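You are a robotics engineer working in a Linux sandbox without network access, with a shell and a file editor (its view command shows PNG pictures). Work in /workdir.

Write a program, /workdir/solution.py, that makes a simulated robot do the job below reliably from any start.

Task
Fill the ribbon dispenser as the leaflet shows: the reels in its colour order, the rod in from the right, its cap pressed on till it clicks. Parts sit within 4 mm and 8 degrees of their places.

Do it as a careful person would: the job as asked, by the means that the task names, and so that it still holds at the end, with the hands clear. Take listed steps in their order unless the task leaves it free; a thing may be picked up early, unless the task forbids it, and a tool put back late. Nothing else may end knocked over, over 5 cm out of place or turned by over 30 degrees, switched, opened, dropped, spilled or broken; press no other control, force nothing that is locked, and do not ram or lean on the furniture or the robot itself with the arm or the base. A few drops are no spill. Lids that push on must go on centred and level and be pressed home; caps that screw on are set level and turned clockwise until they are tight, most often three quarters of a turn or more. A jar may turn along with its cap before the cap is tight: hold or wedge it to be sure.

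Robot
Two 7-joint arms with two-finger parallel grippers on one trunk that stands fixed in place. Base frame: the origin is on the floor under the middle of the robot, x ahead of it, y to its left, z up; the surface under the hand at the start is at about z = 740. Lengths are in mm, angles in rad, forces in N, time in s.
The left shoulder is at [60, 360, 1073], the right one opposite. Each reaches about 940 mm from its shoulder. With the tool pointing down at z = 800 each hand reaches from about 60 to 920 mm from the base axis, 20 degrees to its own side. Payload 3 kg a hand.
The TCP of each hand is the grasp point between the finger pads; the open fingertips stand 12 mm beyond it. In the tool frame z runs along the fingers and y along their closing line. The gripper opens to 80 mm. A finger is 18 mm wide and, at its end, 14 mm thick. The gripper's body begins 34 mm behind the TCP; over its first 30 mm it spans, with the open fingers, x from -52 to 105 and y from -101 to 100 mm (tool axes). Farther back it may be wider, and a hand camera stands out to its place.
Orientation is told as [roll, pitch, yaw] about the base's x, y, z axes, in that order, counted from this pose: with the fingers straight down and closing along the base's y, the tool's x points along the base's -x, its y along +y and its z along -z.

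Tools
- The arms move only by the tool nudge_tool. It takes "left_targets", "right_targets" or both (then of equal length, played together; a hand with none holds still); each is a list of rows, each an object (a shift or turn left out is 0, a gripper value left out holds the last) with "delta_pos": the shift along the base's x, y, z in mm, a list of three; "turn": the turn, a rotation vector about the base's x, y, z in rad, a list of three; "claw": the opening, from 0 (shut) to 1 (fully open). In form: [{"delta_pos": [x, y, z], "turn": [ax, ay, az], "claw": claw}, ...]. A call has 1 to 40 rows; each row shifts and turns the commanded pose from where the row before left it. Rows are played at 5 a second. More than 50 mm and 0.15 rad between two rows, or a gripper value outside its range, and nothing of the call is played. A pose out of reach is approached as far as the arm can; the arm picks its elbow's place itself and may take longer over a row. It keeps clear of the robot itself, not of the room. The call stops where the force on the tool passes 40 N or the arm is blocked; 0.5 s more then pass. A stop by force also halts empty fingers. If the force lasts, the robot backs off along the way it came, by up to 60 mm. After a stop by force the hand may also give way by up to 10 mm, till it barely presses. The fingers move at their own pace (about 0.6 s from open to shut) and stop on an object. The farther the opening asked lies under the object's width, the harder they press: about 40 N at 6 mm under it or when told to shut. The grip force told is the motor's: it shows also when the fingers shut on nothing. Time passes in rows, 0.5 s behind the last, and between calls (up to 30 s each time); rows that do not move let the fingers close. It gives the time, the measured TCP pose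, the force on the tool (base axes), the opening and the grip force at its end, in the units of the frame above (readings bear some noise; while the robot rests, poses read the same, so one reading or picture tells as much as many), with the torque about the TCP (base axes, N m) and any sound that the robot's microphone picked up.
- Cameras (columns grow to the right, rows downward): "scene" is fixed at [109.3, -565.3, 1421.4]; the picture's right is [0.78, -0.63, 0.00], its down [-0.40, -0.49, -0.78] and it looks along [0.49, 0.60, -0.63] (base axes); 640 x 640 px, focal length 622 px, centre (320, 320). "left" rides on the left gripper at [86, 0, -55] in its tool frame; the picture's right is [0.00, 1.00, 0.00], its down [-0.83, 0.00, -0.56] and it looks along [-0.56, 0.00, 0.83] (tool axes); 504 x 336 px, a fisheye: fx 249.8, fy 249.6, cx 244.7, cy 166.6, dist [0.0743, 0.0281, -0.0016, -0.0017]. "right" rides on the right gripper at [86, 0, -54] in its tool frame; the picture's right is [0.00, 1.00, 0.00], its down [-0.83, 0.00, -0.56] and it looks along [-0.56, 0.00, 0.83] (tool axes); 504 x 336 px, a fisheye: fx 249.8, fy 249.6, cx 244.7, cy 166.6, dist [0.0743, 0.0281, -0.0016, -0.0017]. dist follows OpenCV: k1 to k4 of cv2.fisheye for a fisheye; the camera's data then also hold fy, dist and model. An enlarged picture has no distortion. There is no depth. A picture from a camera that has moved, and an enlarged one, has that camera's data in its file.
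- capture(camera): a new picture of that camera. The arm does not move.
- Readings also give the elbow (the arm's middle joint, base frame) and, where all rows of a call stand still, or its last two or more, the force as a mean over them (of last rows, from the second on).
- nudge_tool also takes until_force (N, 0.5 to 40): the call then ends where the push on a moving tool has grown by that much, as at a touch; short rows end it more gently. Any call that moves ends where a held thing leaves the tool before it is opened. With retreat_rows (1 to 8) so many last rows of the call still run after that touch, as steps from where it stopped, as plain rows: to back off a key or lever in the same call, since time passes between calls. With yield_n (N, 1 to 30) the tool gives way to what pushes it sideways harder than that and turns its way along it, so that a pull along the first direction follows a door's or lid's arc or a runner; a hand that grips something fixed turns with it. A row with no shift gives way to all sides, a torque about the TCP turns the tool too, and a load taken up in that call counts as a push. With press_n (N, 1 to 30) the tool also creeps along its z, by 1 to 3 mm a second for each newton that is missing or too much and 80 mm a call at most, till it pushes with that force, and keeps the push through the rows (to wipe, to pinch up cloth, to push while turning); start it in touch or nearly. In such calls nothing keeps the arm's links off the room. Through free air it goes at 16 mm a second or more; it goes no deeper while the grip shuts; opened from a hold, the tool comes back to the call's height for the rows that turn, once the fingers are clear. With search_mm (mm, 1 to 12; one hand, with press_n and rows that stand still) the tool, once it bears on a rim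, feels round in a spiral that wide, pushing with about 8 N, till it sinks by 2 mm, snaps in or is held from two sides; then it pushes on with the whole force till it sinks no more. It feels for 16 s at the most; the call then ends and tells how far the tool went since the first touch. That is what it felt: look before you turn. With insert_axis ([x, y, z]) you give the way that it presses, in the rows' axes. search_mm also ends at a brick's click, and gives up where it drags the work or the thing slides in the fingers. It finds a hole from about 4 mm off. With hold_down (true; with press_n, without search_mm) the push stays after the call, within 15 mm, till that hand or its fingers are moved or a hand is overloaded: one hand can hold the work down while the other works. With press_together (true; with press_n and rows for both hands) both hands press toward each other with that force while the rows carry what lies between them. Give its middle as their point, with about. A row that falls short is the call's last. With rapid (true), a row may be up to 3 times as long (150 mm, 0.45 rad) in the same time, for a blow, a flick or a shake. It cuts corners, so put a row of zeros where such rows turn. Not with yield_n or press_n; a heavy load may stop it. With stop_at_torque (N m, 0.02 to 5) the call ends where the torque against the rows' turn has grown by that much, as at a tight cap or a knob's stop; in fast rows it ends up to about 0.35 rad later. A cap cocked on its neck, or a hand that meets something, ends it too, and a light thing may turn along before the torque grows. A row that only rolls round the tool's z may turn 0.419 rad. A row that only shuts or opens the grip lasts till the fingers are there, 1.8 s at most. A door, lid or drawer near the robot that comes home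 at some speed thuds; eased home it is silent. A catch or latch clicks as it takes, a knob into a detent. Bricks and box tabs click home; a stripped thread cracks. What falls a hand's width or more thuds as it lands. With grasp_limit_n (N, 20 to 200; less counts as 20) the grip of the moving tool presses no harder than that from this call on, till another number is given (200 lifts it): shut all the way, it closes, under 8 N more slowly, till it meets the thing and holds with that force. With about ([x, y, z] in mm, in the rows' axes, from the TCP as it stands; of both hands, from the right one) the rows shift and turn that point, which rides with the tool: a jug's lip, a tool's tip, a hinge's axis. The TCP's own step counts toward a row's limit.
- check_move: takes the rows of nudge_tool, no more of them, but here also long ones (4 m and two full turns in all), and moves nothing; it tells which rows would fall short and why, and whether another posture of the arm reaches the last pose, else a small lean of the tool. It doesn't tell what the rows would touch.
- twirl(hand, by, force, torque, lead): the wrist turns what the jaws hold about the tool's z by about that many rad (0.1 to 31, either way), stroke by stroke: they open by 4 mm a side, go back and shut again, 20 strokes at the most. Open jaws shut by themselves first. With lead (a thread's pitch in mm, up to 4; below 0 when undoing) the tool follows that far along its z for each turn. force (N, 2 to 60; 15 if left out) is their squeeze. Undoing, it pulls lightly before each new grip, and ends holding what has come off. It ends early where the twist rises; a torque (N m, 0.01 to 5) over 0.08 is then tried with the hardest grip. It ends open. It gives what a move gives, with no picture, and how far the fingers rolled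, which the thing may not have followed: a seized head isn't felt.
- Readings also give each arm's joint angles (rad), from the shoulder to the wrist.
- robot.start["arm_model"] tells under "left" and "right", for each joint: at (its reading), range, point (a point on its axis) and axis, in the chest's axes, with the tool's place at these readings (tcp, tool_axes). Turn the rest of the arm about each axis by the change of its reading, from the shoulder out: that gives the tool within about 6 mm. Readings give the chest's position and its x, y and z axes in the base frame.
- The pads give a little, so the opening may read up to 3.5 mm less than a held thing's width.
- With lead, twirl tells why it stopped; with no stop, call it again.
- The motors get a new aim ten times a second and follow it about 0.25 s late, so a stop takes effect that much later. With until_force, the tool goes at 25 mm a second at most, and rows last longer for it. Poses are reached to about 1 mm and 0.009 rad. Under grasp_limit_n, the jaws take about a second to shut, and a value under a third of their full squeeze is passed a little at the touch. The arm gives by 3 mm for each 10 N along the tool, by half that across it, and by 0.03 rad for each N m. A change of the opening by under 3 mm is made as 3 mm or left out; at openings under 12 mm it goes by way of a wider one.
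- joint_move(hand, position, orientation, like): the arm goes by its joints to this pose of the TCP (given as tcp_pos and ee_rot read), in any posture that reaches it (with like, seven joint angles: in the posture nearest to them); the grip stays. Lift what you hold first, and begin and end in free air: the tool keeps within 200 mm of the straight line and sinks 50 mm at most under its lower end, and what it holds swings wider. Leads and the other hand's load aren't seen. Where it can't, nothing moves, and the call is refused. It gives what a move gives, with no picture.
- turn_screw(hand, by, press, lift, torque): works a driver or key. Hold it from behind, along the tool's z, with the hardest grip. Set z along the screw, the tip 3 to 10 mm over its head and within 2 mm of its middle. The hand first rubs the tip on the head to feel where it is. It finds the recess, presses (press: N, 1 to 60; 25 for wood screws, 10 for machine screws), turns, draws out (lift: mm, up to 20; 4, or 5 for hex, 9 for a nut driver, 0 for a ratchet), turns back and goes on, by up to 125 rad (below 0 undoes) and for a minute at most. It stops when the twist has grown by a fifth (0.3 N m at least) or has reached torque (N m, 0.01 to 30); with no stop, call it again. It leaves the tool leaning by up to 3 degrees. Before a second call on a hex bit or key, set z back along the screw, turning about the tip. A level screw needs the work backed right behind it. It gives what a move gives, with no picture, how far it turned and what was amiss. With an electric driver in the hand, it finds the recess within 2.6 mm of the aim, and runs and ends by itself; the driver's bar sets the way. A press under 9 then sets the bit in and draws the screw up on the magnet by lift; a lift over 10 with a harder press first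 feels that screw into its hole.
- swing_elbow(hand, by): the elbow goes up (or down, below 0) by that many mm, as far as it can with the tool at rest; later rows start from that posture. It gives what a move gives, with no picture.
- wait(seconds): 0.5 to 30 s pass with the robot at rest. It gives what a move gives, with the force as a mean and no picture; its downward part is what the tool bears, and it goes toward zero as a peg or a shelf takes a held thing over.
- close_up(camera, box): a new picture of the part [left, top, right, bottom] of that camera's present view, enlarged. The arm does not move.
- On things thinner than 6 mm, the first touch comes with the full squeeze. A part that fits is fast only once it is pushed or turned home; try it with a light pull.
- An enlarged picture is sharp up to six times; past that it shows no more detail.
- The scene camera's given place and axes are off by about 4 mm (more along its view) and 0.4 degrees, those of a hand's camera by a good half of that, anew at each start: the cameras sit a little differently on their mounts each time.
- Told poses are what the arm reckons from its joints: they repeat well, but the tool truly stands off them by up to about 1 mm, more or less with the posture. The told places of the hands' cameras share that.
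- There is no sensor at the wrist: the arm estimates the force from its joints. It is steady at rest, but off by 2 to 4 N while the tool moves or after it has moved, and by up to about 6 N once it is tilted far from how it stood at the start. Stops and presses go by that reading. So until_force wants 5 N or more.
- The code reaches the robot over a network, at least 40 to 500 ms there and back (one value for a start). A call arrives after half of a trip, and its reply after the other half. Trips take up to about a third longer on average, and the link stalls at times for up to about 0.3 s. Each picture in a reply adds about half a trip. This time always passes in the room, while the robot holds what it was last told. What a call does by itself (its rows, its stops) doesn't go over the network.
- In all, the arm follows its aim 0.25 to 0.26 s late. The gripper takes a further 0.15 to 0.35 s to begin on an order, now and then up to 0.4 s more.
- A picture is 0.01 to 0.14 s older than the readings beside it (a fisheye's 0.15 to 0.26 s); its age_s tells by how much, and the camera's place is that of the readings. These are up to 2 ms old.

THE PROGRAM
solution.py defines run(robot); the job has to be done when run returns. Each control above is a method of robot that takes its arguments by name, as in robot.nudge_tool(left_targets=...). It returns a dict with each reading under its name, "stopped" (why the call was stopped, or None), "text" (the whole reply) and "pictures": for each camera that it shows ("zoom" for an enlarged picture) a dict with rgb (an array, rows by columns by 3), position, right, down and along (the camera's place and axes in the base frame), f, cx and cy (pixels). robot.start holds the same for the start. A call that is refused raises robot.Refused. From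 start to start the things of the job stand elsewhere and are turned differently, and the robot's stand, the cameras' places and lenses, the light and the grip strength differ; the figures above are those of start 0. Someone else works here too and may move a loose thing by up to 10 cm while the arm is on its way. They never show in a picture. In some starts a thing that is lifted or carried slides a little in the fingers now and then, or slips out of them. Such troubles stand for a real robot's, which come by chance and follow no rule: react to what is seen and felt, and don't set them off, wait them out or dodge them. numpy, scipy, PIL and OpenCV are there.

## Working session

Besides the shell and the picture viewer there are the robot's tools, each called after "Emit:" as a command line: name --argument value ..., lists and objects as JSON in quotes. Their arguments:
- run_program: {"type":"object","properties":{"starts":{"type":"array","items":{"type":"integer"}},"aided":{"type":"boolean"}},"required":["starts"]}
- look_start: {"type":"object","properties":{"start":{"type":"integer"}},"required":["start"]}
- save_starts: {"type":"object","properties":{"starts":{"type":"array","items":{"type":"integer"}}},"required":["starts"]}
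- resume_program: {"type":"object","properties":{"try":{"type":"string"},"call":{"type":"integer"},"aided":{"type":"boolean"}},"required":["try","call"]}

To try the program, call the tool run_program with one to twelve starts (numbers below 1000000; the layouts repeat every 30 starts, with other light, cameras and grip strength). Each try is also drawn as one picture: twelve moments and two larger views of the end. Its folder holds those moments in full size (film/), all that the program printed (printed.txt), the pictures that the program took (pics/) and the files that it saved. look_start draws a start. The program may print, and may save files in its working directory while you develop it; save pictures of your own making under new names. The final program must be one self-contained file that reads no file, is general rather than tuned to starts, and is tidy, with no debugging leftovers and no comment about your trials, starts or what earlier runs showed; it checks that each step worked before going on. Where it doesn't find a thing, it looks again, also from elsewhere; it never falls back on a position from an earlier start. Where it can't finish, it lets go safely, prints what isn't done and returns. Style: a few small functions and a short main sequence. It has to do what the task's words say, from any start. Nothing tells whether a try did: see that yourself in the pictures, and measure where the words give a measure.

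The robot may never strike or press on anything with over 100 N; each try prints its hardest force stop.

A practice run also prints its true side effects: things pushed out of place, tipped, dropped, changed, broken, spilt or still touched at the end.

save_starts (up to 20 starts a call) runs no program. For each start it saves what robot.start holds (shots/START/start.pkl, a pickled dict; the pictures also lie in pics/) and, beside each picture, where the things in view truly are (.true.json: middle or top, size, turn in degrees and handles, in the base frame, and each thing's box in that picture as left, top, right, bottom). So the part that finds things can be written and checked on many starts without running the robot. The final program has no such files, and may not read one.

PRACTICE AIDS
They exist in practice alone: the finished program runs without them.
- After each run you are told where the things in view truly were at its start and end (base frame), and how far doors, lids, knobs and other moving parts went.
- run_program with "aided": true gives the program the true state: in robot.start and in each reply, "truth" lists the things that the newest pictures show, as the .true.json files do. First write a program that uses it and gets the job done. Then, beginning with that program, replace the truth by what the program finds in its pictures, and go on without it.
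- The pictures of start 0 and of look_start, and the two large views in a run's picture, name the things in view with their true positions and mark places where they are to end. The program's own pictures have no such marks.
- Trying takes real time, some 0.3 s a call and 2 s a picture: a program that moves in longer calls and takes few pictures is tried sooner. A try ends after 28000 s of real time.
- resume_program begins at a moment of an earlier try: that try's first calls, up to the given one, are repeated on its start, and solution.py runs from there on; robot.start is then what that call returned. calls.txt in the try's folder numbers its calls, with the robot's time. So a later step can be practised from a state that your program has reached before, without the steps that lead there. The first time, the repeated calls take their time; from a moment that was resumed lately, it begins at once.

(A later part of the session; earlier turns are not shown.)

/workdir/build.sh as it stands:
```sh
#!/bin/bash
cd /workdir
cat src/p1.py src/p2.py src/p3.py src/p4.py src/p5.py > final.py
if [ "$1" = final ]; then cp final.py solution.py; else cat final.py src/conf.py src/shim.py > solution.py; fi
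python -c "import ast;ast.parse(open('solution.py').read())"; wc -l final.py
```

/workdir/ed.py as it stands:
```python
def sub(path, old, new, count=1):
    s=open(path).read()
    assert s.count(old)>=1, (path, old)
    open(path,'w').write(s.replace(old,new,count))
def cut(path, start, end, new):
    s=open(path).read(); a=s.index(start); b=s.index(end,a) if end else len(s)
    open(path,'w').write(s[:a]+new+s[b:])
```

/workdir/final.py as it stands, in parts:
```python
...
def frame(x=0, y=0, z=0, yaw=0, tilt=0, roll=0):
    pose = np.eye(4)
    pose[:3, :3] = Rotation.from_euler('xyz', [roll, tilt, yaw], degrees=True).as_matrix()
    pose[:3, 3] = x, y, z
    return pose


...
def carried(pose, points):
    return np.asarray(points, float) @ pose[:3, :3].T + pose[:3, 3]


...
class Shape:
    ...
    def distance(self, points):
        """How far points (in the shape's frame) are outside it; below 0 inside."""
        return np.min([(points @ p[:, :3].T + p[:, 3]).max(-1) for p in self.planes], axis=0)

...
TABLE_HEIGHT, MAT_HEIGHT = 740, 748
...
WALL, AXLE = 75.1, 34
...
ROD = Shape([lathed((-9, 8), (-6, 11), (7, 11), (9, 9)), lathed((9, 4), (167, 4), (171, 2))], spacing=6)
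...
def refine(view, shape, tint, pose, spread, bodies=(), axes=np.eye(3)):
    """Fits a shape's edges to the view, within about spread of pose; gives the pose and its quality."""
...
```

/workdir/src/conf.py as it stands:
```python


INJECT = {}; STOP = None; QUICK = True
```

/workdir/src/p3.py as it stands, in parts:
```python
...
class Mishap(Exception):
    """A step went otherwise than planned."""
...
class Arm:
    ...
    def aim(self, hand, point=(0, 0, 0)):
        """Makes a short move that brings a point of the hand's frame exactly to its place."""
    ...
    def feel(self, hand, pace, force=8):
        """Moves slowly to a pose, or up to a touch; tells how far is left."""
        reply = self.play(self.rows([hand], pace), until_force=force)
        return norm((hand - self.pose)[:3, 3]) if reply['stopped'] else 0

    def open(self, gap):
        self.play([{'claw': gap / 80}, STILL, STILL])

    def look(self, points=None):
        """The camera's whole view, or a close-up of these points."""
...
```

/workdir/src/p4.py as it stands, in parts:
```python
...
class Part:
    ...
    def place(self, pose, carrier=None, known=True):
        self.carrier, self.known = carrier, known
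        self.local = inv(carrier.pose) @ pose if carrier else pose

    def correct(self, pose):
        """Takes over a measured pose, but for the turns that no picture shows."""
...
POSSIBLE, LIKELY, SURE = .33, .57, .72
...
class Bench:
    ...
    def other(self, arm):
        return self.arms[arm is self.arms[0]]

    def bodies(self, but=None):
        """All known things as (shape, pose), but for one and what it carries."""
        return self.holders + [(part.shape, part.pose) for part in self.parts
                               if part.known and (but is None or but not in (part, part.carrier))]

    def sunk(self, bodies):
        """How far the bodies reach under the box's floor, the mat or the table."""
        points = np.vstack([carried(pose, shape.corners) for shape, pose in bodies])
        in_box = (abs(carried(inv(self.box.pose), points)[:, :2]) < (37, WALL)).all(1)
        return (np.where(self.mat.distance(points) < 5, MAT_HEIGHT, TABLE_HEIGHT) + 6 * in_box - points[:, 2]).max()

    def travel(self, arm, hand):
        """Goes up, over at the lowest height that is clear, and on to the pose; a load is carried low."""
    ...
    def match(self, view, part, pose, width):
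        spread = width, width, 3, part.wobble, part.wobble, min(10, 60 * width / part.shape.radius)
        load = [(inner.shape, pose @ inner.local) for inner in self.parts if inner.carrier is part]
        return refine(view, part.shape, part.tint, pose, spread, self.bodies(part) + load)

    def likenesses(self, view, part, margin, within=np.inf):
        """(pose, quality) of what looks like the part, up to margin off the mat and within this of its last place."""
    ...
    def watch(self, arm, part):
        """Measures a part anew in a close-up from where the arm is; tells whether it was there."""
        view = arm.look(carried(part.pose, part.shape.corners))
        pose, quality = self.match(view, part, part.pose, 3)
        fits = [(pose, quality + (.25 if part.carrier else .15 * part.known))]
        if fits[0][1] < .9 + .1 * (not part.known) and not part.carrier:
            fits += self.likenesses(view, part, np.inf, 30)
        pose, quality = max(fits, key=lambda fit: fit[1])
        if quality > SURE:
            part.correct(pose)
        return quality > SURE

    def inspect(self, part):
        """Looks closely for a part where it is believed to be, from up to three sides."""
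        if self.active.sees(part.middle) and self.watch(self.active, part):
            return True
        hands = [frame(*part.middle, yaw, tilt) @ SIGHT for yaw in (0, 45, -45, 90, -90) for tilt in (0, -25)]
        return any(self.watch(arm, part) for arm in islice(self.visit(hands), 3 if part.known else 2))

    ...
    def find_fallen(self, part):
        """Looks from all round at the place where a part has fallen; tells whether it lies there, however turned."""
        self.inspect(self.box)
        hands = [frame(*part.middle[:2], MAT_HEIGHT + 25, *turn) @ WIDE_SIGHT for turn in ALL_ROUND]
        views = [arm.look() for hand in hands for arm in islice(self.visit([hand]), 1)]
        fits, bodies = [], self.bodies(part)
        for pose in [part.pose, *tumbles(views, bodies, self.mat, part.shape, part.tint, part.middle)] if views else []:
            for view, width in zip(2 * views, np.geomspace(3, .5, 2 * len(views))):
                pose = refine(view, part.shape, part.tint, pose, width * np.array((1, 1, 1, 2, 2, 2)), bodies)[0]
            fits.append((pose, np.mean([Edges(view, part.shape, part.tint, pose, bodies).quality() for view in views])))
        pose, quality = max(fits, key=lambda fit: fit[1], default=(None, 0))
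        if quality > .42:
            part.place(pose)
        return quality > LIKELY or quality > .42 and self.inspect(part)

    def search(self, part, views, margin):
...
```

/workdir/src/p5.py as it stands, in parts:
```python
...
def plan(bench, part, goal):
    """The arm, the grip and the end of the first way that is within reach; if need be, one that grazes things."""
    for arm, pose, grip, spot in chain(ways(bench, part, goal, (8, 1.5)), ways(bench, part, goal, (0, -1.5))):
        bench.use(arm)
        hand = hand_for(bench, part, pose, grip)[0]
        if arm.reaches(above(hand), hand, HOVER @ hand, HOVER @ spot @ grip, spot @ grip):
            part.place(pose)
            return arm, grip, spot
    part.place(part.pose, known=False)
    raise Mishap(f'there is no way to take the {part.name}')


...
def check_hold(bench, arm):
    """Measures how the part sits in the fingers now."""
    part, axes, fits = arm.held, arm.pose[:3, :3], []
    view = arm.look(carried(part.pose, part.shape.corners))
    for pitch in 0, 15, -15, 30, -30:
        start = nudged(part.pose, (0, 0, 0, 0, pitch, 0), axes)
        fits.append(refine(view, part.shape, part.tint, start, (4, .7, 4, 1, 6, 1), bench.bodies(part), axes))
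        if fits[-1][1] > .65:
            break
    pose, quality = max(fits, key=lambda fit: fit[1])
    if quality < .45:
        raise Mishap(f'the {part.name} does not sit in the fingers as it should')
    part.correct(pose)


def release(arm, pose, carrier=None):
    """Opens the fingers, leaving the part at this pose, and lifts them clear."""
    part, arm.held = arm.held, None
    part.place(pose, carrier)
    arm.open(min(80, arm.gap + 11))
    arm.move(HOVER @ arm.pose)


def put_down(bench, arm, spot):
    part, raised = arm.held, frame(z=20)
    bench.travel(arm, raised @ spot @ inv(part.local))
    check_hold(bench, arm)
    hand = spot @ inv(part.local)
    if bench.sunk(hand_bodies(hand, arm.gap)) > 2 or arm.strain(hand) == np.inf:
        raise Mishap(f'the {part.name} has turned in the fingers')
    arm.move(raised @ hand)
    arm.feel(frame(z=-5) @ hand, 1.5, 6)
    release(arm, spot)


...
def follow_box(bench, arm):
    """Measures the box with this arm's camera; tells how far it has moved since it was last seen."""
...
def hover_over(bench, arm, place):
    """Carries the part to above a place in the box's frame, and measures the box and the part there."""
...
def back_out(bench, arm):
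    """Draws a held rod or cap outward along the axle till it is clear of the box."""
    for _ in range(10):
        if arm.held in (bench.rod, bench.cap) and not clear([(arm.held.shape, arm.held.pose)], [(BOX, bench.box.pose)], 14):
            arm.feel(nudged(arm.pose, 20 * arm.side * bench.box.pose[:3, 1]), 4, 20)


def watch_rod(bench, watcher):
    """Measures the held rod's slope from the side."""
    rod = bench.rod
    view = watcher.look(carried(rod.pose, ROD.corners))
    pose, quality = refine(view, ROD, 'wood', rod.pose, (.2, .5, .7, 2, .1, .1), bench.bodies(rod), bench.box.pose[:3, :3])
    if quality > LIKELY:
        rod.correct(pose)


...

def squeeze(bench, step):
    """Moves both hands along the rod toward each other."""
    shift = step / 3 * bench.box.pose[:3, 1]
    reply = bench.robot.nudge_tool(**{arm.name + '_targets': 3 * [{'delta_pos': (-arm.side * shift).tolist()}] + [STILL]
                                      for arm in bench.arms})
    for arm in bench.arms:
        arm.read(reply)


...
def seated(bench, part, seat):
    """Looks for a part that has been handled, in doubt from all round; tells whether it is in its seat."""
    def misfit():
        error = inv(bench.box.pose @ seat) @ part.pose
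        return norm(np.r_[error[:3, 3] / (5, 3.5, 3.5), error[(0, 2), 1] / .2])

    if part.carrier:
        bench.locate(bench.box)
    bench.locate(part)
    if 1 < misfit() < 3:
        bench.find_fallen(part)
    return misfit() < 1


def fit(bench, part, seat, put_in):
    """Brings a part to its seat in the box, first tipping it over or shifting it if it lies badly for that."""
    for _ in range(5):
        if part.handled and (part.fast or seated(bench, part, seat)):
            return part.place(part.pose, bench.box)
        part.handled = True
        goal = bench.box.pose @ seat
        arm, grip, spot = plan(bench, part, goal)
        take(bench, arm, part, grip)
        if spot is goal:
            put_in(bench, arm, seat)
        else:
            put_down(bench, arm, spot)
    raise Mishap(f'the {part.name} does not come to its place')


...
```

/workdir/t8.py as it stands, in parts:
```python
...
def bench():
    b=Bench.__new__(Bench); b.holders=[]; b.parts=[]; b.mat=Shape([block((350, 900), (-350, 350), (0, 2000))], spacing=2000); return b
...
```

```bash
cd /workdir && cat > e4.py <<'EOF'
from ed import *
# rod: map the watcher's measurements into the holder's frame
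cut('src/p5.py', 'def watch_rod(', 'def squeeze(', '''def watch_rod(bench, watcher, offset):
    """Measures the held rod's slope from the side; offset is what the two arms' frames differ by."""
    rod, pose = bench.rod, inv(offset) @ bench.rod.pose
    view = watcher.look(carried(pose, ROD.corners))
    pose, quality = refine(view, ROD, 'wood', pose, (.2, .5, .7, 2, .1, .1), bench.bodies(rod), bench.box.pose[:3, :3])
    if quality > LIKELY:
        rod.correct(offset @ pose)


def thread_in(bench, arm, seat):
    """Pushes the rod in bit by bit while the other hand's camera watches it and the box, which a jam would shift."""
    rod, box, watcher = arm.held, bench.box, bench.other(arm)
    back_out(bench, arm)
    hover_over(bench, arm, seat @ frame(y=-30))
    seen, short, jams = box.pose, 185, 0
    bench.travel(arm, seen @ seat @ frame(y=-short) @ inv(rod.local))
    bench.travel(watcher, seen @ frame(-140, -30, 125, tilt=-30))
    check_hold(bench, arm)
    if follow_box(bench, watcher) > 8:
        raise Mishap('the dispenser has moved')
    offset = seen @ inv(box.pose)
    while short > -1:
        if short > 60:
            watch_rod(bench, watcher, offset)
        goal = offset @ box.pose @ seat
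        arm.aim(goal @ frame(y=-short) @ inv(rod.local), carried(rod.local, (0, min(171, short), 0)))
        short = max(-1, short - 14.5)
        stuck = arm.feel(goal @ frame(y=-short) @ inv(rod.local), 3, 10) > 3
        if follow_box(bench, watcher) > 4 or stuck:
            short, jams = 8 - (inv(offset @ box.pose @ seat) @ rod.pose)[1, 3], jams + 1
        if jams > 3:
            raise Mishap('the rod does not go in')
    release(arm, box.pose @ seat, box)


''')
sub('src/p5.py', 'if quality < .45:', 'if quality < .38:')
sub('src/p5.py', 'arm.gap)) > 2 or', 'arm.gap)) > 5 or')
sub('src/p5.py', "return norm(np.r_[error[:3, 3] / (5, 3.5, 3.5), error[(0, 2), 1] / .2])", "return abs(np.r_[error[:3, 3] / (7, 5, 5), error[(0, 2), 1] / .2]).max()")
sub('src/p5.py', "if 1 < misfit() < 3:", "if 1 < misfit() < 2.5:")
sub('src/p5.py', "return part.place(part.pose, bench.box)", "return part.place(bench.box.pose @ seat, bench.box)")
# slip: open the fingers
sub('src/p4.py', """            part.place(part.pose, known=False)
            raise Mishap(f'the {part.name} slipped""", """            part.place(part.pose, known=False)
            self.open(self.gap + 15)
            raise Mishap(f'the {part.name} slipped""") if False else None
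sub('src/p3.py', """            part.place(part.pose, known=False)
            raise Mishap(f'the {part.name} slipped""", """            part.place(part.pose, known=False)
            self.open(self.gap + 15)
            raise Mishap(f'the {part.name} slipped""")
sub('src/p3.py', "{'claw': gap / 80}", "{'claw': min(1, gap / 80)}")
sub('src/p5.py', "arm.open(min(80, arm.gap + 11))", "arm.open(arm.gap + 11)")
# trust
cut('src/p4.py', "        pose, quality = self.match(view, part, part.pose, 3)\n", "        pose, quality = max(fits, key=lambda fit: fit[1])\n        if quality > SURE", """        pose, quality = self.match(view, part, part.pose, 3)
        trust = part.known * (.3 if part.carrier or part is self.box else .15)
        fits = [(pose, quality + trust)]
        if not part.carrier and not (part.known and quality > SURE):
            fits += [(pose, quality + trust / 2) for pose, quality in self.likenesses(view, part, np.inf, 30)]
""")
sub('src/p4.py', """        in_box = (abs(carried(inv(self.box.pose), points)[:, :2]) < (37, WALL)).all(1)
        return (np.where(self.mat.distance(points) < 5, MAT_HEIGHT, TABLE_HEIGHT) + 6 * in_box - points[:, 2]).max()
""", """        ground = np.where(self.mat.distance(points) < 5, MAT_HEIGHT, TABLE_HEIGHT) + 6 * self.over_box(points)
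        return (ground - points[:, 2]).max()
""")
sub('src/p4.py', """    def sunk(self""", """    def over_box(self, points):
        return (abs(carried(inv(self.box.pose), points)[..., :2]) < (37, WALL)).all(-1)

    def sunk(self""")
sub('src/p4.py', """        if quality > .42:
            part.place(pose)
        return quality > LIKELY or quality > .42 and self.inspect(part)
""", """        if quality > POSSIBLE:
            part.place(pose, self.box if self.over_box(carried(pose, part.shape.middle)) else None)
        return quality > LIKELY or quality > POSSIBLE and self.inspect(part)
""")
EOF
python e4.py && ./build.sh && grep -n "def watch" -A16 src/p4.py
```

```text
1208 final.py
169:    def watch(self, arm, part):
170-        """Measures a part anew in a close-up from where the arm is; tells whether it was there."""
171-        view = arm.look(carried(part.pose, part.shape.corners))
172-        pose, quality = self.match(view, part, part.pose, 3)
173-        trust = part.known * (.3 if part.carrier or part is self.box else .15)
174-        fits = [(pose, quality + trust)]
175-        if not part.carrier and not (part.known and quality > SURE):
176-            fits += [(pose, quality + trust / 2) for pose, quality in self.likenesses(view, part, np.inf, 30)]
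177-        pose, quality = max(fits, key=lambda fit: fit[1])
178-        if quality > SURE:
179-            part.correct(pose)
180-        return quality > SURE
181-
182-    def inspect(self, part):
183-        """Looks closely for a part where it is believed to be, from up to three sides."""
184-        if self.active.sees(part.middle) and self.watch(self.active, part):
185-            return True
```

```bash
cd /workdir && cat > e4.py <<'EOF'
from ed import *
sub('src/p4.py', "        if quality > POSSIBLE:\n            part.place(pose, self.box", "        if quality > .42:\n            part.place(pose, self.box")
sub('src/p4.py', "quality > LIKELY or quality > POSSIBLE and", "quality > LIKELY or quality > .42 and")
EOF
python e4.py && printf "\n\nINJECT = {'rod': .65, 'cap': 1}; STOP = None; QUICK = True\n" > src/conf.py && ./build.sh
```

```text
1208 final.py
```

Emit:
run_program --starts '[30,31,34,36,38,39,40,42,51,45]' --aided true

```text
start 30: the program ran to its end; ended at 1290 s after 832 calls; force stops 0; side effects: none; picture: runs/023_start30/film.png
truly, at the start (base frame, mm): divider middle [535.0, 255.0, 771.0], turned -90.0 degrees; divider middle [535.0, 213.0, 771.0], turned -90.0 degrees; divider middle [535.0, 171.0, 771.0], turned -90.0 degrees; divider middle [535.0, 129.0, 771.0], turned -90.0 degrees; ribbon reel middle [741.0, -283.0, 758.0], turned 152.0 degrees; ribbon reel middle [745.0, 142.0, 758.0], turned 136.0 degrees; ribbon reel middle [635.0, 235.0, 758.0], turned -90.0 degrees; ribbon reel middle [713.0, -182.0, 758.0], turned -3.0 degrees; ribbon reel middle [742.0, 267.0, 758.0], turned -56.0 degrees; wooden rod middle [535.0, -223.0, 764.0], turned -85.0 degrees; end cap middle [615.0, -134.0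, 757.0], turned 65.0 degrees; ribbon dispenser middle [660.0, -25.0, 775.0], turned -90.0 degrees; ribbon dispenser board middle [620.0, -25.0, 752.0], turned -90.0 degrees
truly, at the end (base frame, mm): divider middle [661.0, -64.0, 777.0], turned -90.0 degrees; divider middle [662.0, -37.0, 777.0], turned -89.0 degrees; divider middle [661.0, -9.0, 777.0], turned -90.0 degrees; divider middle [661.0, 18.0, 777.0], turned -89.0 degrees; ribbon reel middle [659.0, 31.0, 782.0], turned 1.0 degrees; ribbon reel middle [662.0, 5.0, 782.0], turned -180.0 degrees; ribbon reel middle [659.0, -23.0, 782.0], turned 1.0 degrees; ribbon reel middle [661.0, -50.0, 782.0], turned -179.0 degrees; ribbon reel middle [662.0, -79.0, 782.0], turned 1.0 degrees; wooden rod middle [661.0, -26.0, 781.0], turned 0.0 degrees; jute twine middle [1130.0, -455.0, 777.0], turned 90.0 degrees
Mishap: the pink reel slipped from the fingers
Mishap: the pink reel slipped from the fingers
Mishap: the rod slipped from the fingers
Mishap: the cap slipped from the fingers

start 31: the program crashed; ended at 1368 s after 769 calls; force stops 0; side effects: none; picture: runs/023_start31/film.png
truly, at the start (base frame, mm): divider middle [485.0, 355.0, 771.0], turned -90.0 degrees; divider middle [485.0, 313.0, 771.0], turned -90.0 degrees; divider middle [485.0, 271.0, 771.0], turned -90.0 degrees; divider middle [485.0, 229.0, 771.0], turned -90.0 degrees; ribbon reel middle [646.0, -183.0, 758.0], turned 111.0 degrees; ribbon reel middle [681.0, 266.0, 758.0], turned -109.0 degrees; ribbon reel middle [549.0, 420.0, 758.0], turned 140.0 degrees; ribbon reel middle [642.0, -84.0, 758.0], turned 56.0 degrees; ribbon reel middle [682.0, 358.0, 758.0], turned -151.0 degrees; wooden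 rod middle [485.0, -123.0, 764.0], turned -87.0 degrees; end cap middle [466.0, 96.0, 757.0], turned -112.0 degrees; ribbon dispenser middle [610.0, 75.0, 775.0], turned -90.0 degrees; ribbon dispenser board middle [570.0, 75.0, 752.0], turned -90.0 degrees; ribbon dispenser leaflet middle [890.0, 29.0, 873.0], turned -95.0 degrees
truly, at the end (base frame, mm): divider middle [610.0, 34.0, 777.0], turned -90.0 degrees; divider middle [610.0, 61.0, 777.0], turned -90.0 degrees; divider middle [611.0, 89.0, 777.0], turned -90.0 degrees; divider middle [610.0, 116.0, 777.0], turned -90.0 degrees; ribbon reel middle [611.0, 129.0, 782.0], turned 0.0 degrees; ribbon reel middle [611.0, 103.0, 782.0], turned 0.0 degrees; ribbon reel middle [611.0, 75.0, 782.0], turned 0.0 degrees; ribbon reel middle [608.0, 48.0, 782.0], turned 0.0 degrees; ribbon reel middle [609.0, 21.0, 782.0], turned 0.0 degrees; wooden rod middle [744.0, 33.0, 752.0], turned 25.0 degrees; end cap middle [466.0, 96.0, 757.0], turned -112.0 degrees; ribbon dispenser middle [610.0, 75.0, 775.0], turned -90.0 degrees; ribbon dispenser leaflet middle [890.0, 29.0, 873.0], turned -95.0 degrees; ribbon dispenser board middle [570.0, 75.0, 752.0], turned -90.0 degrees
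Mishap: the divider slipped from the fingers
Mishap: the red reel slipped from the fingers
Mishap: the rod slipped from the fingers
Mishap: there is no way to take the rod
Mishap: there is no way to take the rod
Traceback (most recent call last):
  File "solution.py", line 1320, in run
    try: _run(_R(robot))
         ~~~~^^^^^^^^^^^
  File "solution.py", line 1201, in run
    persist(bench, 6, lambda: fit(bench, *job))
    ~~~~~~~^^^^^^^^^^^^^^^^^^^^^^^^^^^^^^^^^^^^
  File "solution.py", line 1150, in persist
    return step()
  File "solution.py", line 1201, in <lambda>
    persist(bench, 6, lambda: fit(bench, *job))
                              ~~~^^^^^^^^^^^^^
  File "solution.py", line 1313, in fit
    try: return _fit0(bench, part, *a)
                ~~~~~^^^^^^^^^^^^^^^^^
  File "solution.py", line 1268, in g
    try: r = f(*a, **k)
             ~^^^^^^^^^
  File "solution.py", line 1182, in fit
    arm, grip, spot = plan(bench, part, goal)
                      ~~~~^^^^^^^^^^^^^^^^^^^
  File "solution.py", line 1268, in g
    try: r = f(*a, **k)
             ~^^^^^^^^^
  File "solution.py", line 945, in plan
    for arm, pose, grip, spot in chain(ways(bench, part, goal, (8, 1.5)), ways(bench, part, goal, (0, -1.5))):
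                                 ~~~~~^^^^^^^^^^^^^^^^^^^^^^^^^^^^^^^^^^^^^^^^^^^^^^^^^^^^^^^^^^^^^^^^^^^^^^^
  File "solution.py", line 939, in ways
    for spot in islice(chain(roomy, spots), 2):
                ~~~~~~^^^^^^^^^^^^^^^^^^^^^^^^
  File "solution.py", line 938, in <genexpr>
    roomy = (spot for spot in spots if any(holds(bench, part, spot, part.grips + part.tips, (8,))))
                                                                    ~~~~~~~~~~~^~~~~~~~~~~
TypeError: can only concatenate list (not "tuple") to list

start 34: the program crashed; ended at 808 s after 494 calls; force stops 0; side effects: none; picture: runs/023_start34/film.png
truly, at the start (base frame, mm): divider middle [435.0, 305.0, 771.0], turned -90.0 degrees; divider middle [435.0, 263.0, 771.0], turned -90.0 degrees; divider middle [435.0, 221.0, 771.0], turned -90.0 degrees; divider middle [435.0, 179.0, 771.0], turned -90.0 degrees; ribbon reel middle [635.0, -245.0, 758.0], turned -90.0 degrees; ribbon reel middle [625.0, 195.0, 758.0], turned -90.0 degrees; ribbon reel middle [535.0, 285.0, 758.0], turned -90.0 degrees; ribbon reel middle [605.0, -102.0, 758.0], turned 38.0 degrees; ribbon reel middle [625.0, 295.0, 758.0], turned -90.0 degrees; wooden rod middle [435.0, -173.0, 764.0], turned -86.0 degrees; end cap middle [389.0, -23.0, 757.0], turned -177.0 degrees; ribbon dispenser middle [560.0, 25.0, 775.0], turned -90.0 degrees; ribbon dispenser board middle [520.0, 25.0, 752.0], turned -90.0 degrees; ribbon dispenser leaflet middle [810.0, -39.0, 873.0], turned -85.0 degrees
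truly, at the end (base frame, mm): divider middle [559.0, -16.0, 777.0], turned -90.0 degrees; divider middle [559.0, 11.0, 777.0], turned -90.0 degrees; divider middle [559.0, 39.0, 777.0], turned -90.0 degrees; divider middle [559.0, 66.0, 777.0], turned -90.0 degrees; ribbon reel middle [558.0, 79.0, 782.0], turned 180.0 degrees; ribbon reel middle [560.0, 51.0, 782.0], turned 180.0 degrees; ribbon reel middle [557.0, 26.0, 782.0], turned -180.0 degrees; ribbon reel middle [560.0, -2.0, 782.0], turned -179.0 degrees; ribbon reel middle [561.0, -29.0, 782.0], turned -180.0 degrees; wooden rod middle [561.0, -130.0, 783.0], turned -85.0 degrees; end cap middle [389.0, -23.0, 757.0], turned -177.0 degrees; ribbon dispenser middle [560.0, 25.0, 775.0], turned -90.0 degrees; ribbon dispenser board middle [520.0, 25.0, 752.0], turned -90.0 degrees; ribbon dispenser leaflet middle [810.0, -39.0, 873.0], turned -85.0 degrees
Mishap: the pink reel has moved
Mishap: the rod slipped from the fingers
Traceback (most recent call last):
  File "solution.py", line 1320, in run
    try: _run(_R(robot))
         ~~~~^^^^^^^^^^^
  File "solution.py", line 1201, in run
    persist(bench, 6, lambda: fit(bench, *job))
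    ~~~~~~~^^^^^^^^^^^^^^^^^^^^^^^^^^^^^^^^^^^^
  File "solution.py", line 1150, in persist
    return step()
  File "solution.py", line 1201, in <lambda>
    persist(bench, 6, lambda: fit(bench, *job))
                              ~~~^^^^^^^^^^^^^
  File "solution.py", line 1313, in fit
    try: return _fit0(bench, part, *a)
                ~~~~~^^^^^^^^^^^^^^^^^
  File "solution.py", line 1268, in g
    try: r = f(*a, **k)
             ~^^^^^^^^^
  File "solution.py", line 1182, in fit
    arm, grip, spot = plan(bench, part, goal)
                      ~~~~^^^^^^^^^^^^^^^^^^^
  File "solution.py", line 1268, in g
    try: r = f(*a, **k)
             ~^^^^^^^^^
  File "solution.py", line 945, in plan
    for arm, pose, grip, spot in chain(ways(bench, part, goal, (8, 1.5)), ways(bench, part, goal, (0, -1.5))):
                                 ~~~~~^^^^^^^^^^^^^^^^^^^^^^^^^^^^^^^^^^^^^^^^^^^^^^^^^^^^^^^^^^^^^^^^^^^^^^^
  File "solution.py", line 939, in ways
    for spot in islice(chain(roomy, spots), 2):
                ~~~~~~^^^^^^^^^^^^^^^^^^^^^^^^
  File "solution.py", line 938, in <genexpr>
    roomy = (spot for spot in spots if any(holds(bench, part, spot, part.grips + part.tips, (8,))))
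                                                                    ~~~~~~~~~~~^~~~~~~~~~~
TypeError: can only concatenate list (not "tuple") to list

start 36: the program ran to its end; ended at 991 s after 603 calls; force stops 0; side effects: none; picture: runs/023_start36/film.png
truly, at the start (base frame, mm): divider middle [435.0, 155.0, 771.0], turned -90.0 degrees; divider middle [435.0, 113.0, 771.0], turned -90.0 degrees; divider middle [435.0, 71.0, 771.0], turned -90.0 degrees; divider middle [435.0, 29.0, 771.0], turned -90.0 degrees; ribbon reel middle [635.0, -395.0, 758.0], turned -90.0 degrees; ribbon reel middle [619.0, 10.0, 758.0], turned 104.0 degrees; ribbon reel middle [537.0, 48.0, 758.0], turned 163.0 degrees; ribbon reel middle [618.0, -313.0, 758.0], turned -22.0 degrees; ribbon reel middle [665.0, 199.0, 758.0], turned -141.0 degrees; wooden rod middle [435.0, -323.0, 764.0], turned -86.0 degrees; end cap middle [393.0, -104.0, 757.0], turned 144.0 degrees; ribbon dispenser middle [560.0, -125.0, 775.0], turned -90.0 degrees; ribbon dispenser leaflet middle [807.0, -195.0, 873.0], turned -86.0 degrees; ribbon dispenser board middle [520.0, -125.0, 752.0], turned -90.0 degrees
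truly, at the end (base frame, mm): divider middle [561.0, -164.0, 777.0], turned -91.0 degrees; divider middle [562.0, -137.0, 777.0], turned -90.0 degrees; divider middle [562.0, -109.0, 777.0], turned -90.0 degrees; divider middle [561.0, -81.0, 777.0], turned -90.0 degrees; ribbon reel middle [561.0, -68.0, 782.0], turned 180.0 degrees; ribbon reel middle [560.0, -96.0, 782.0], turned 179.0 degrees; ribbon reel middle [560.0, -122.0, 782.0], turned 0.0 degrees; ribbon reel middle [562.0, -150.0, 782.0], turned 180.0 degrees; ribbon reel middle [561.0, -177.0, 782.0], turned -1.0 degrees; wooden rod middle [561.0, -126.0, 781.0], turned 69.0 degrees; end cap middle [562.0, -38.0, 781.0], turned 180.0 degrees
Mishap: the cap slipped from the fingers
The dispenser is filled: red, yellow, green, blue, pink

start 38: the program ran to its end; ended at 1261 s after 687 calls; force stops 0; side effects: none; picture: runs/023_start38/film.png
truly, at the start (base frame, mm): divider middle [435.0, 155.0, 771.0], turned -90.0 degrees; divider middle [435.0, 113.0, 771.0], turned -90.0 degrees; divider middle [435.0, 71.0, 771.0], turned -90.0 degrees; divider middle [435.0, 29.0, 771.0], turned -90.0 degrees; ribbon reel middle [654.0, -369.0, 758.0], turned 94.0 degrees; ribbon reel middle [643.0, 57.0, 758.0], turned 74.0 degrees; ribbon reel middle [528.0, 155.0, 758.0], turned -25.0 degrees; ribbon reel middle [635.0, -295.0, 758.0], turned -90.0 degrees; ribbon reel middle [634.0, 187.0, 758.0], turned 82.0 degrees; wooden rod middle [435.0, -323.0, 764.0], turned -85.0 degrees; end cap middle [483.0, -6.0, 757.0], turned 82.0 degrees; ribbon dispenser middle [560.0, -125.0, 775.0], turned -90.0 degrees; ribbon dispenser leaflet middle [825.0, -172.0, 873.0],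 turned -96.0 degrees; ribbon dispenser board middle [520.0, -125.0, 752.0], turned -90.0 degrees
truly, at the end (base frame, mm): divider middle [559.0, -166.0, 777.0], turned -90.0 degrees; divider middle [560.0, -139.0, 777.0], turned -90.0 degrees; divider middle [559.0, -111.0, 777.0], turned -90.0 degrees; divider middle [559.0, -83.0, 777.0], turned -90.0 degrees; ribbon reel middle [560.0, -69.0, 782.0], turned 0.0 degrees; ribbon reel middle [557.0, -98.0, 782.0], turned -179.0 degrees; ribbon reel middle [558.0, -125.0, 782.0], turned 1.0 degrees; ribbon reel middle [558.0, -152.0, 782.0], turned 0.0 degrees; ribbon reel middle [560.0, -179.0, 782.0], turned -180.0 degrees; wooden rod middle [559.0, -128.0, 781.0], turned 0.0 degrees; end cap middle [558.0, -40.0, 781.0], turned -180.0 degrees
Mishap: the rod slipped from the fingers
Mishap: the cap has moved
Mishap: the cap slipped from the fingers
The dispenser is filled: red, yellow, green, blue, pink

start 39: the program crashed; ended at 963 s after 515 calls; force stops 0; side effects: none; picture: runs/023_start39/film.png
truly, at the start (base frame, mm): divider middle [485.0, 205.0, 771.0], turned -90.0 degrees; divider middle [485.0, 163.0, 771.0], turned -90.0 degrees; divider middle [485.0, 121.0, 771.0], turned -90.0 degrees; divider middle [485.0, 79.0, 771.0], turned -90.0 degrees; ribbon reel middle [830.0, -340.0, 750.0], turned -66.0 degrees; ribbon reel middle [703.0, 68.0, 758.0], turned 85.0 degrees; ribbon reel middle [570.0, 252.0, 758.0], turned -122.0 degrees; ribbon reel middle [659.0, -199.0, 758.0], turned 68.0 degrees; ribbon reel middle [732.0, 253.0, 756.0], turned 29.0 degrees; wooden rod middle [485.0, -273.0, 764.0], turned -87.0 degrees; end cap middle [501.0, -17.0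, 757.0], turned -80.0 degrees; ribbon dispenser middle [610.0, -75.0, 775.0], turned -90.0 degrees; ribbon dispenser board middle [570.0, -75.0, 752.0], turned -90.0 degrees; ribbon dispenser leaflet middle [891.0, -50.0, 873.0], turned -101.0 degrees
truly, at the end (base frame, mm): divider middle [610.0, -115.0, 777.0], turned -90.0 degrees; divider middle [610.0, -88.0, 777.0], turned -90.0 degrees; divider middle [610.0, -60.0, 777.0], turned -90.0 degrees; divider middle [610.0, -33.0, 777.0], turned -90.0 degrees; ribbon reel middle [609.0, -19.0, 782.0], turned -179.0 degrees; ribbon reel middle [611.0, -46.0, 782.0], turned -180.0 degrees; ribbon reel middle [611.0, -74.0, 782.0], turned 0.0 degrees; ribbon reel middle [611.0, -102.0, 782.0], turned -180.0 degrees; ribbon reel middle [610.0, -129.0, 782.0], turned -180.0 degrees; wooden rod middle [611.0, -146.0, 809.0], turned -90.0 degrees; end cap middle [501.0, -17.0, 757.0], turned -80.0 degrees; ribbon dispenser middle [610.0, -74.0, 775.0], turned -90.0 degrees; ribbon dispenser board middle [570.0, -75.0, 752.0], turned -90.0 degrees; ribbon dispenser leaflet middle [891.0, -50.0, 873.0], turned -101.0 degrees
Mishap: the green reel slipped from the fingers
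Mishap: the rod slipped from the fingers
Traceback (most recent call last):
  File "solution.py", line 1320, in run
    try: _run(_R(robot))
         ~~~~^^^^^^^^^^^
  File "solution.py", line 1201, in run
    persist(bench, 6, lambda: fit(bench, *job))
    ~~~~~~~^^^^^^^^^^^^^^^^^^^^^^^^^^^^^^^^^^^^
  File "solution.py", line 1150, in persist
    return step()
  File "solution.py", line 1201, in <lambda>
    persist(bench, 6, lambda: fit(bench, *job))
                              ~~~^^^^^^^^^^^^^
  File "solution.py", line 1313, in fit
    try: return _fit0(bench, part, *a)
                ~~~~~^^^^^^^^^^^^^^^^^
  File "solution.py", line 1268, in g
    try: r = f(*a, **k)
             ~^^^^^^^^^
  File "solution.py", line 1182, in fit
    arm, grip, spot = plan(bench, part, goal)
                      ~~~~^^^^^^^^^^^^^^^^^^^
  File "solution.py", line 1268, in g
    try: r = f(*a, **k)
             ~^^^^^^^^^
  File "solution.py", line 945, in plan
    for arm, pose, grip, spot in chain(ways(bench, part, goal, (8, 1.5)), ways(bench, part, goal, (0, -1.5))):
                                 ~~~~~^^^^^^^^^^^^^^^^^^^^^^^^^^^^^^^^^^^^^^^^^^^^^^^^^^^^^^^^^^^^^^^^^^^^^^^
  File "solution.py", line 939, in ways
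    for spot in islice(chain(roomy, spots), 2):
                ~~~~~~^^^^^^^^^^^^^^^^^^^^^^^^
  File "solution.py", line 938, in <genexpr>
    roomy = (spot for spot in spots if any(holds(bench, part, spot, part.grips + part.tips, (8,))))
                                                                    ~~~~~~~~~~~^~~~~~~~~~~
TypeError: can only concatenate list (not "tuple") to list

start 40: the program ran to its end; ended at 1179 s after 648 calls; force stops 0; side effects: none; picture: runs/023_start40/film.png
truly, at the start (base frame, mm): divider middle [435.0, 355.0, 771.0], turned -90.0 degrees; divider middle [435.0, 313.0, 771.0], turned -90.0 degrees; divider middle [435.0, 271.0, 771.0], turned -90.0 degrees; divider middle [435.0, 229.0, 771.0], turned -90.0 degrees; ribbon reel middle [595.0, -182.0, 758.0], turned 47.0 degrees; ribbon reel middle [619.0, 224.0, 758.0], turned -69.0 degrees; ribbon reel middle [486.0, 405.0, 758.0], turned 88.0 degrees; ribbon reel middle [647.0, 13.0, 758.0], turned -172.0 degrees; ribbon reel middle [607.0, 422.0, 758.0], turned 92.0 degrees; wooden rod middle [435.0, -123.0, 764.0], turned -87.0 degrees; end cap middle [374.0, 168.0, 757.0], turned 60.0 degrees; ribbon dispenser middle [560.0, 75.0, 775.0], turned -90.0 degrees; ribbon dispenser board middle [520.0, 75.0, 752.0], turned -90.0 degrees; ribbon dispenser leaflet middle [847.0, 64.0, 873.0], turned -88.0 degrees
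truly, at the end (base frame, mm): divider middle [559.0, 34.0, 777.0], turned -91.0 degrees; divider middle [560.0, 61.0, 777.0], turned -90.0 degrees; divider middle [560.0, 89.0, 777.0], turned -91.0 degrees; divider middle [560.0, 116.0, 777.0], turned -91.0 degrees; ribbon reel middle [559.0, 130.0, 782.0], turned 0.0 degrees; ribbon reel middle [559.0, 103.0, 782.0], turned 0.0 degrees; ribbon reel middle [558.0, 75.0, 782.0], turned -1.0 degrees; ribbon reel middle [560.0, 48.0, 782.0], turned -1.0 degrees; ribbon reel middle [558.0, 20.0, 782.0], turned -1.0 degrees; wooden rod middle [560.0, 72.0, 781.0], turned -1.0 degrees; end cap middle [561.0, 160.0, 781.0], turned 179.0 degrees
Mishap: the rod slipped from the fingers
Mishap: the cap slipped from the fingers
The dispenser is filled: red, yellow, green, blue, pink

start 42: the program crashed; ended at 749 s after 471 calls; force stops 0; side effects: none; picture: runs/023_start42/film.png
truly, at the start (base frame, mm): divider middle [485.0, 255.0, 771.0], turned -90.0 degrees; divider middle [485.0, 213.0, 771.0], turned -90.0 degrees; divider middle [485.0, 171.0, 771.0], turned -90.0 degrees; divider middle [485.0, 129.0, 771.0], turned -90.0 degrees; ribbon reel middle [685.0, -295.0, 758.0], turned -90.0 degrees; ribbon reel middle [669.0, 105.0, 758.0], turned 125.0 degrees; ribbon reel middle [649.0, 336.0, 756.0], turned -133.0 degrees; ribbon reel middle [685.0, -195.0, 758.0], turned -90.0 degrees; ribbon reel middle [675.0, 245.0, 758.0], turned -90.0 degrees; wooden rod middle [485.0, -223.0, 764.0], turned -85.0 degrees; end cap middle [409.0, 81.0, 753.0], turned -137.0 degrees; ribbon dispenser middle [610.0, -25.0, 775.0], turned -90.0 degrees; ribbon dispenser board middle [570.0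, -25.0, 752.0], turned -90.0 degrees; ribbon dispenser leaflet middle [886.0, 21.0, 873.0], turned -87.0 degrees
truly, at the end (base frame, mm): divider middle [610.0, -66.0, 777.0], turned -90.0 degrees; divider middle [610.0, -39.0, 777.0], turned -90.0 degrees; divider middle [609.0, -11.0, 777.0], turned -90.0 degrees; divider middle [609.0, 16.0, 777.0], turned -90.0 degrees; ribbon reel middle [608.0, 29.0, 782.0], turned -180.0 degrees; ribbon reel middle [610.0, 3.0, 782.0], turned 0.0 degrees; ribbon reel middle [611.0, -25.0, 782.0], turned -179.0 degrees; ribbon reel middle [611.0, -52.0, 782.0], turned -180.0 degrees; ribbon reel middle [608.0, -79.0, 782.0], turned 0.0 degrees; wooden rod middle [610.0, -208.0, 756.0], turned 118.0 degrees; end cap middle [409.0, 81.0, 753.0], turned -137.0 degrees; ribbon dispenser middle [610.0, -25.0, 775.0], turned -90.0 degrees; ribbon dispenser board middle [570.0, -25.0, 752.0], turned -90.0 degrees; ribbon dispenser leaflet middle [886.0, 21.0, 873.0], turned -87.0 degrees
Mishap: the rod slipped from the fingers
Traceback (most recent call last):
  File "solution.py", line 1320, in run
    try: _run(_R(robot))
         ~~~~^^^^^^^^^^^
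  File "solution.py", line 1201, in run
    persist(bench, 6, lambda: fit(bench, *job))
    ~~~~~~~^^^^^^^^^^^^^^^^^^^^^^^^^^^^^^^^^^^^
  File "solution.py", line 1150, in persist
    return step()
  File "solution.py", line 1201, in <lambda>
    persist(bench, 6, lambda: fit(bench, *job))
                              ~~~^^^^^^^^^^^^^
  File "solution.py", line 1313, in fit
    try: return _fit0(bench, part, *a)
                ~~~~~^^^^^^^^^^^^^^^^^
  File "solution.py", line 1268, in g
    try: r = f(*a, **k)
             ~^^^^^^^^^
  File "solution.py", line 1182, in fit
    arm, grip, spot = plan(bench, part, goal)
                      ~~~~^^^^^^^^^^^^^^^^^^^
  File "solution.py", line 1268, in g
    try: r = f(*a, **k)
             ~^^^^^^^^^
  File "solution.py", line 945, in plan
    for arm, pose, grip, spot in chain(ways(bench, part, goal, (8, 1.5)), ways(bench, part, goal, (0, -1.5))):
                                 ~~~~~^^^^^^^^^^^^^^^^^^^^^^^^^^^^^^^^^^^^^^^^^^^^^^^^^^^^^^^^^^^^^^^^^^^^^^^
  File "solution.py", line 939, in ways
    for spot in islice(chain(roomy, spots), 2):
                ~~~~~~^^^^^^^^^^^^^^^^^^^^^^^^
  File "solution.py", line 938, in <genexpr>
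    roomy = (spot for spot in spots if any(holds(bench, part, spot, part.grips + part.tips, (8,))))
                                                                    ~~~~~~~~~~~^~~~~~~~~~~
TypeError: can only concatenate list (not "tuple") to list

start 51: the program ran to its end; ended at 1339 s after 722 calls; force stops 0; side effects: none; picture: runs/023_start51/film.png
truly, at the start (base frame, mm): divider middle [485.0, 205.0, 771.0], turned -90.0 degrees; divider middle [485.0, 163.0, 771.0], turned -90.0 degrees; divider middle [485.0, 121.0, 771.0], turned -90.0 degrees; divider middle [485.0, 79.0, 771.0], turned -90.0 degrees; ribbon reel middle [740.0, -342.0, 755.0], turned 160.0 degrees; ribbon reel middle [688.0, 69.0, 758.0], turned 78.0 degrees; ribbon reel middle [596.0, 284.0, 756.0], turned -92.0 degrees; ribbon reel middle [639.0, -262.0, 758.0], turned -117.0 degrees; ribbon reel middle [675.0, 195.0, 758.0], turned -90.0 degrees; wooden rod middle [485.0, -273.0, 764.0], turned -86.0 degrees; end cap middle [448.0, -36.0, 757.0], turned -90.0 degrees; ribbon dispenser middle [610.0, -75.0, 775.0], turned -90.0 degrees; ribbon dispenser board middle [570.0, -75.0, 752.0], turned -90.0 degrees; ribbon dispenser leaflet middle [866.0, -61.0, 873.0], turned -94.0 degrees
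truly, at the end (base frame, mm): divider middle [612.0, -114.0, 777.0], turned -89.0 degrees; divider middle [612.0, -86.0, 777.0], turned -89.0 degrees; divider middle [611.0, -59.0, 777.0], turned -90.0 degrees; divider middle [612.0, -31.0, 777.0], turned -89.0 degrees; ribbon reel middle [611.0, -18.0, 782.0], turned 0.0 degrees; ribbon reel middle [612.0, -45.0, 782.0], turned -179.0 degrees; ribbon reel middle [613.0, -73.0, 782.0], turned -179.0 degrees; ribbon reel middle [612.0, -101.0, 782.0], turned 180.0 degrees; ribbon reel middle [612.0, -128.0, 782.0], turned 0.0 degrees; wooden rod middle [612.0, -76.0, 781.0], turned 1.0 degrees; end cap middle [611.0, 12.0, 781.0], turned 1.0 degrees
Mishap: the red reel slipped from the fingers
Mishap: the pink reel slipped from the fingers
Mishap: the rod slipped from the fingers
Mishap: the cap slipped from the fingers
The dispenser is filled: red, yellow, green, blue, pink

start 45: the program ran to its end; ended at 1294 s after 636 calls; force stops 0; side effects: none; picture: runs/023_start45/film.png
truly, at the start (base frame, mm): divider middle [435.0, 205.0, 771.0], turned -90.0 degrees; divider middle [435.0, 163.0, 771.0], turned -90.0 degrees; divider middle [435.0, 121.0, 771.0], turned -90.0 degrees; divider middle [435.0, 79.0, 771.0], turned -90.0 degrees; ribbon reel middle [742.0, -304.0, 750.0], turned 119.0 degrees; ribbon reel middle [625.0, 95.0, 758.0], turned -90.0 degrees; ribbon reel middle [544.0, 193.0, 758.0], turned 73.0 degrees; ribbon reel middle [597.0, -232.0, 758.0], turned 115.0 degrees; ribbon reel middle [632.0, 248.0, 758.0], turned -96.0 degrees; wooden rod middle [435.0, -273.0, 764.0], turned -87.0 degrees; end cap middle [423.0, -23.0, 757.0], turned -166.0 degrees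; ribbon dispenser middle [560.0, -75.0, 775.0], turned -90.0 degrees; ribbon dispenser board middle [520.0, -75.0, 752.0], turned -90.0 degrees; ribbon dispenser leaflet middle [835.0, -13.0, 873.0], turned -88.0 degrees
truly, at the end (base frame, mm): divider middle [560.0, -117.0, 777.0], turned -91.0 degrees; divider middle [560.0, -89.0, 777.0], turned -90.0 degrees; divider middle [560.0, -62.0, 777.0], turned -90.0 degrees; divider middle [560.0, -34.0, 777.0], turned -90.0 degrees; ribbon reel middle [561.0, -22.0, 782.0], turned -1.0 degrees; ribbon reel middle [559.0, -48.0, 782.0], turned 0.0 degrees; ribbon reel middle [558.0, -77.0, 782.0], turned 0.0 degrees; ribbon reel middle [559.0, -102.0, 782.0], turned 0.0 degrees; ribbon reel middle [560.0, -131.0, 782.0], turned 0.0 degrees; wooden rod middle [565.0, -108.0, 813.0], turned 179.0 degrees; end cap middle [423.0, -23.0, 757.0], turned -166.0 degrees; envelope pack middle [1020.0, 415.0, 750.0], turned -83.0 degrees; wax seal stand leaflet middle [1009.0, 842.0, 853.0], turned -90.0 degrees; ribbon dispenser leaflet middle [835.0, -13.0, 873.0], turned -88.0 degrees
Mishap: the rod slipped from the fingers
```

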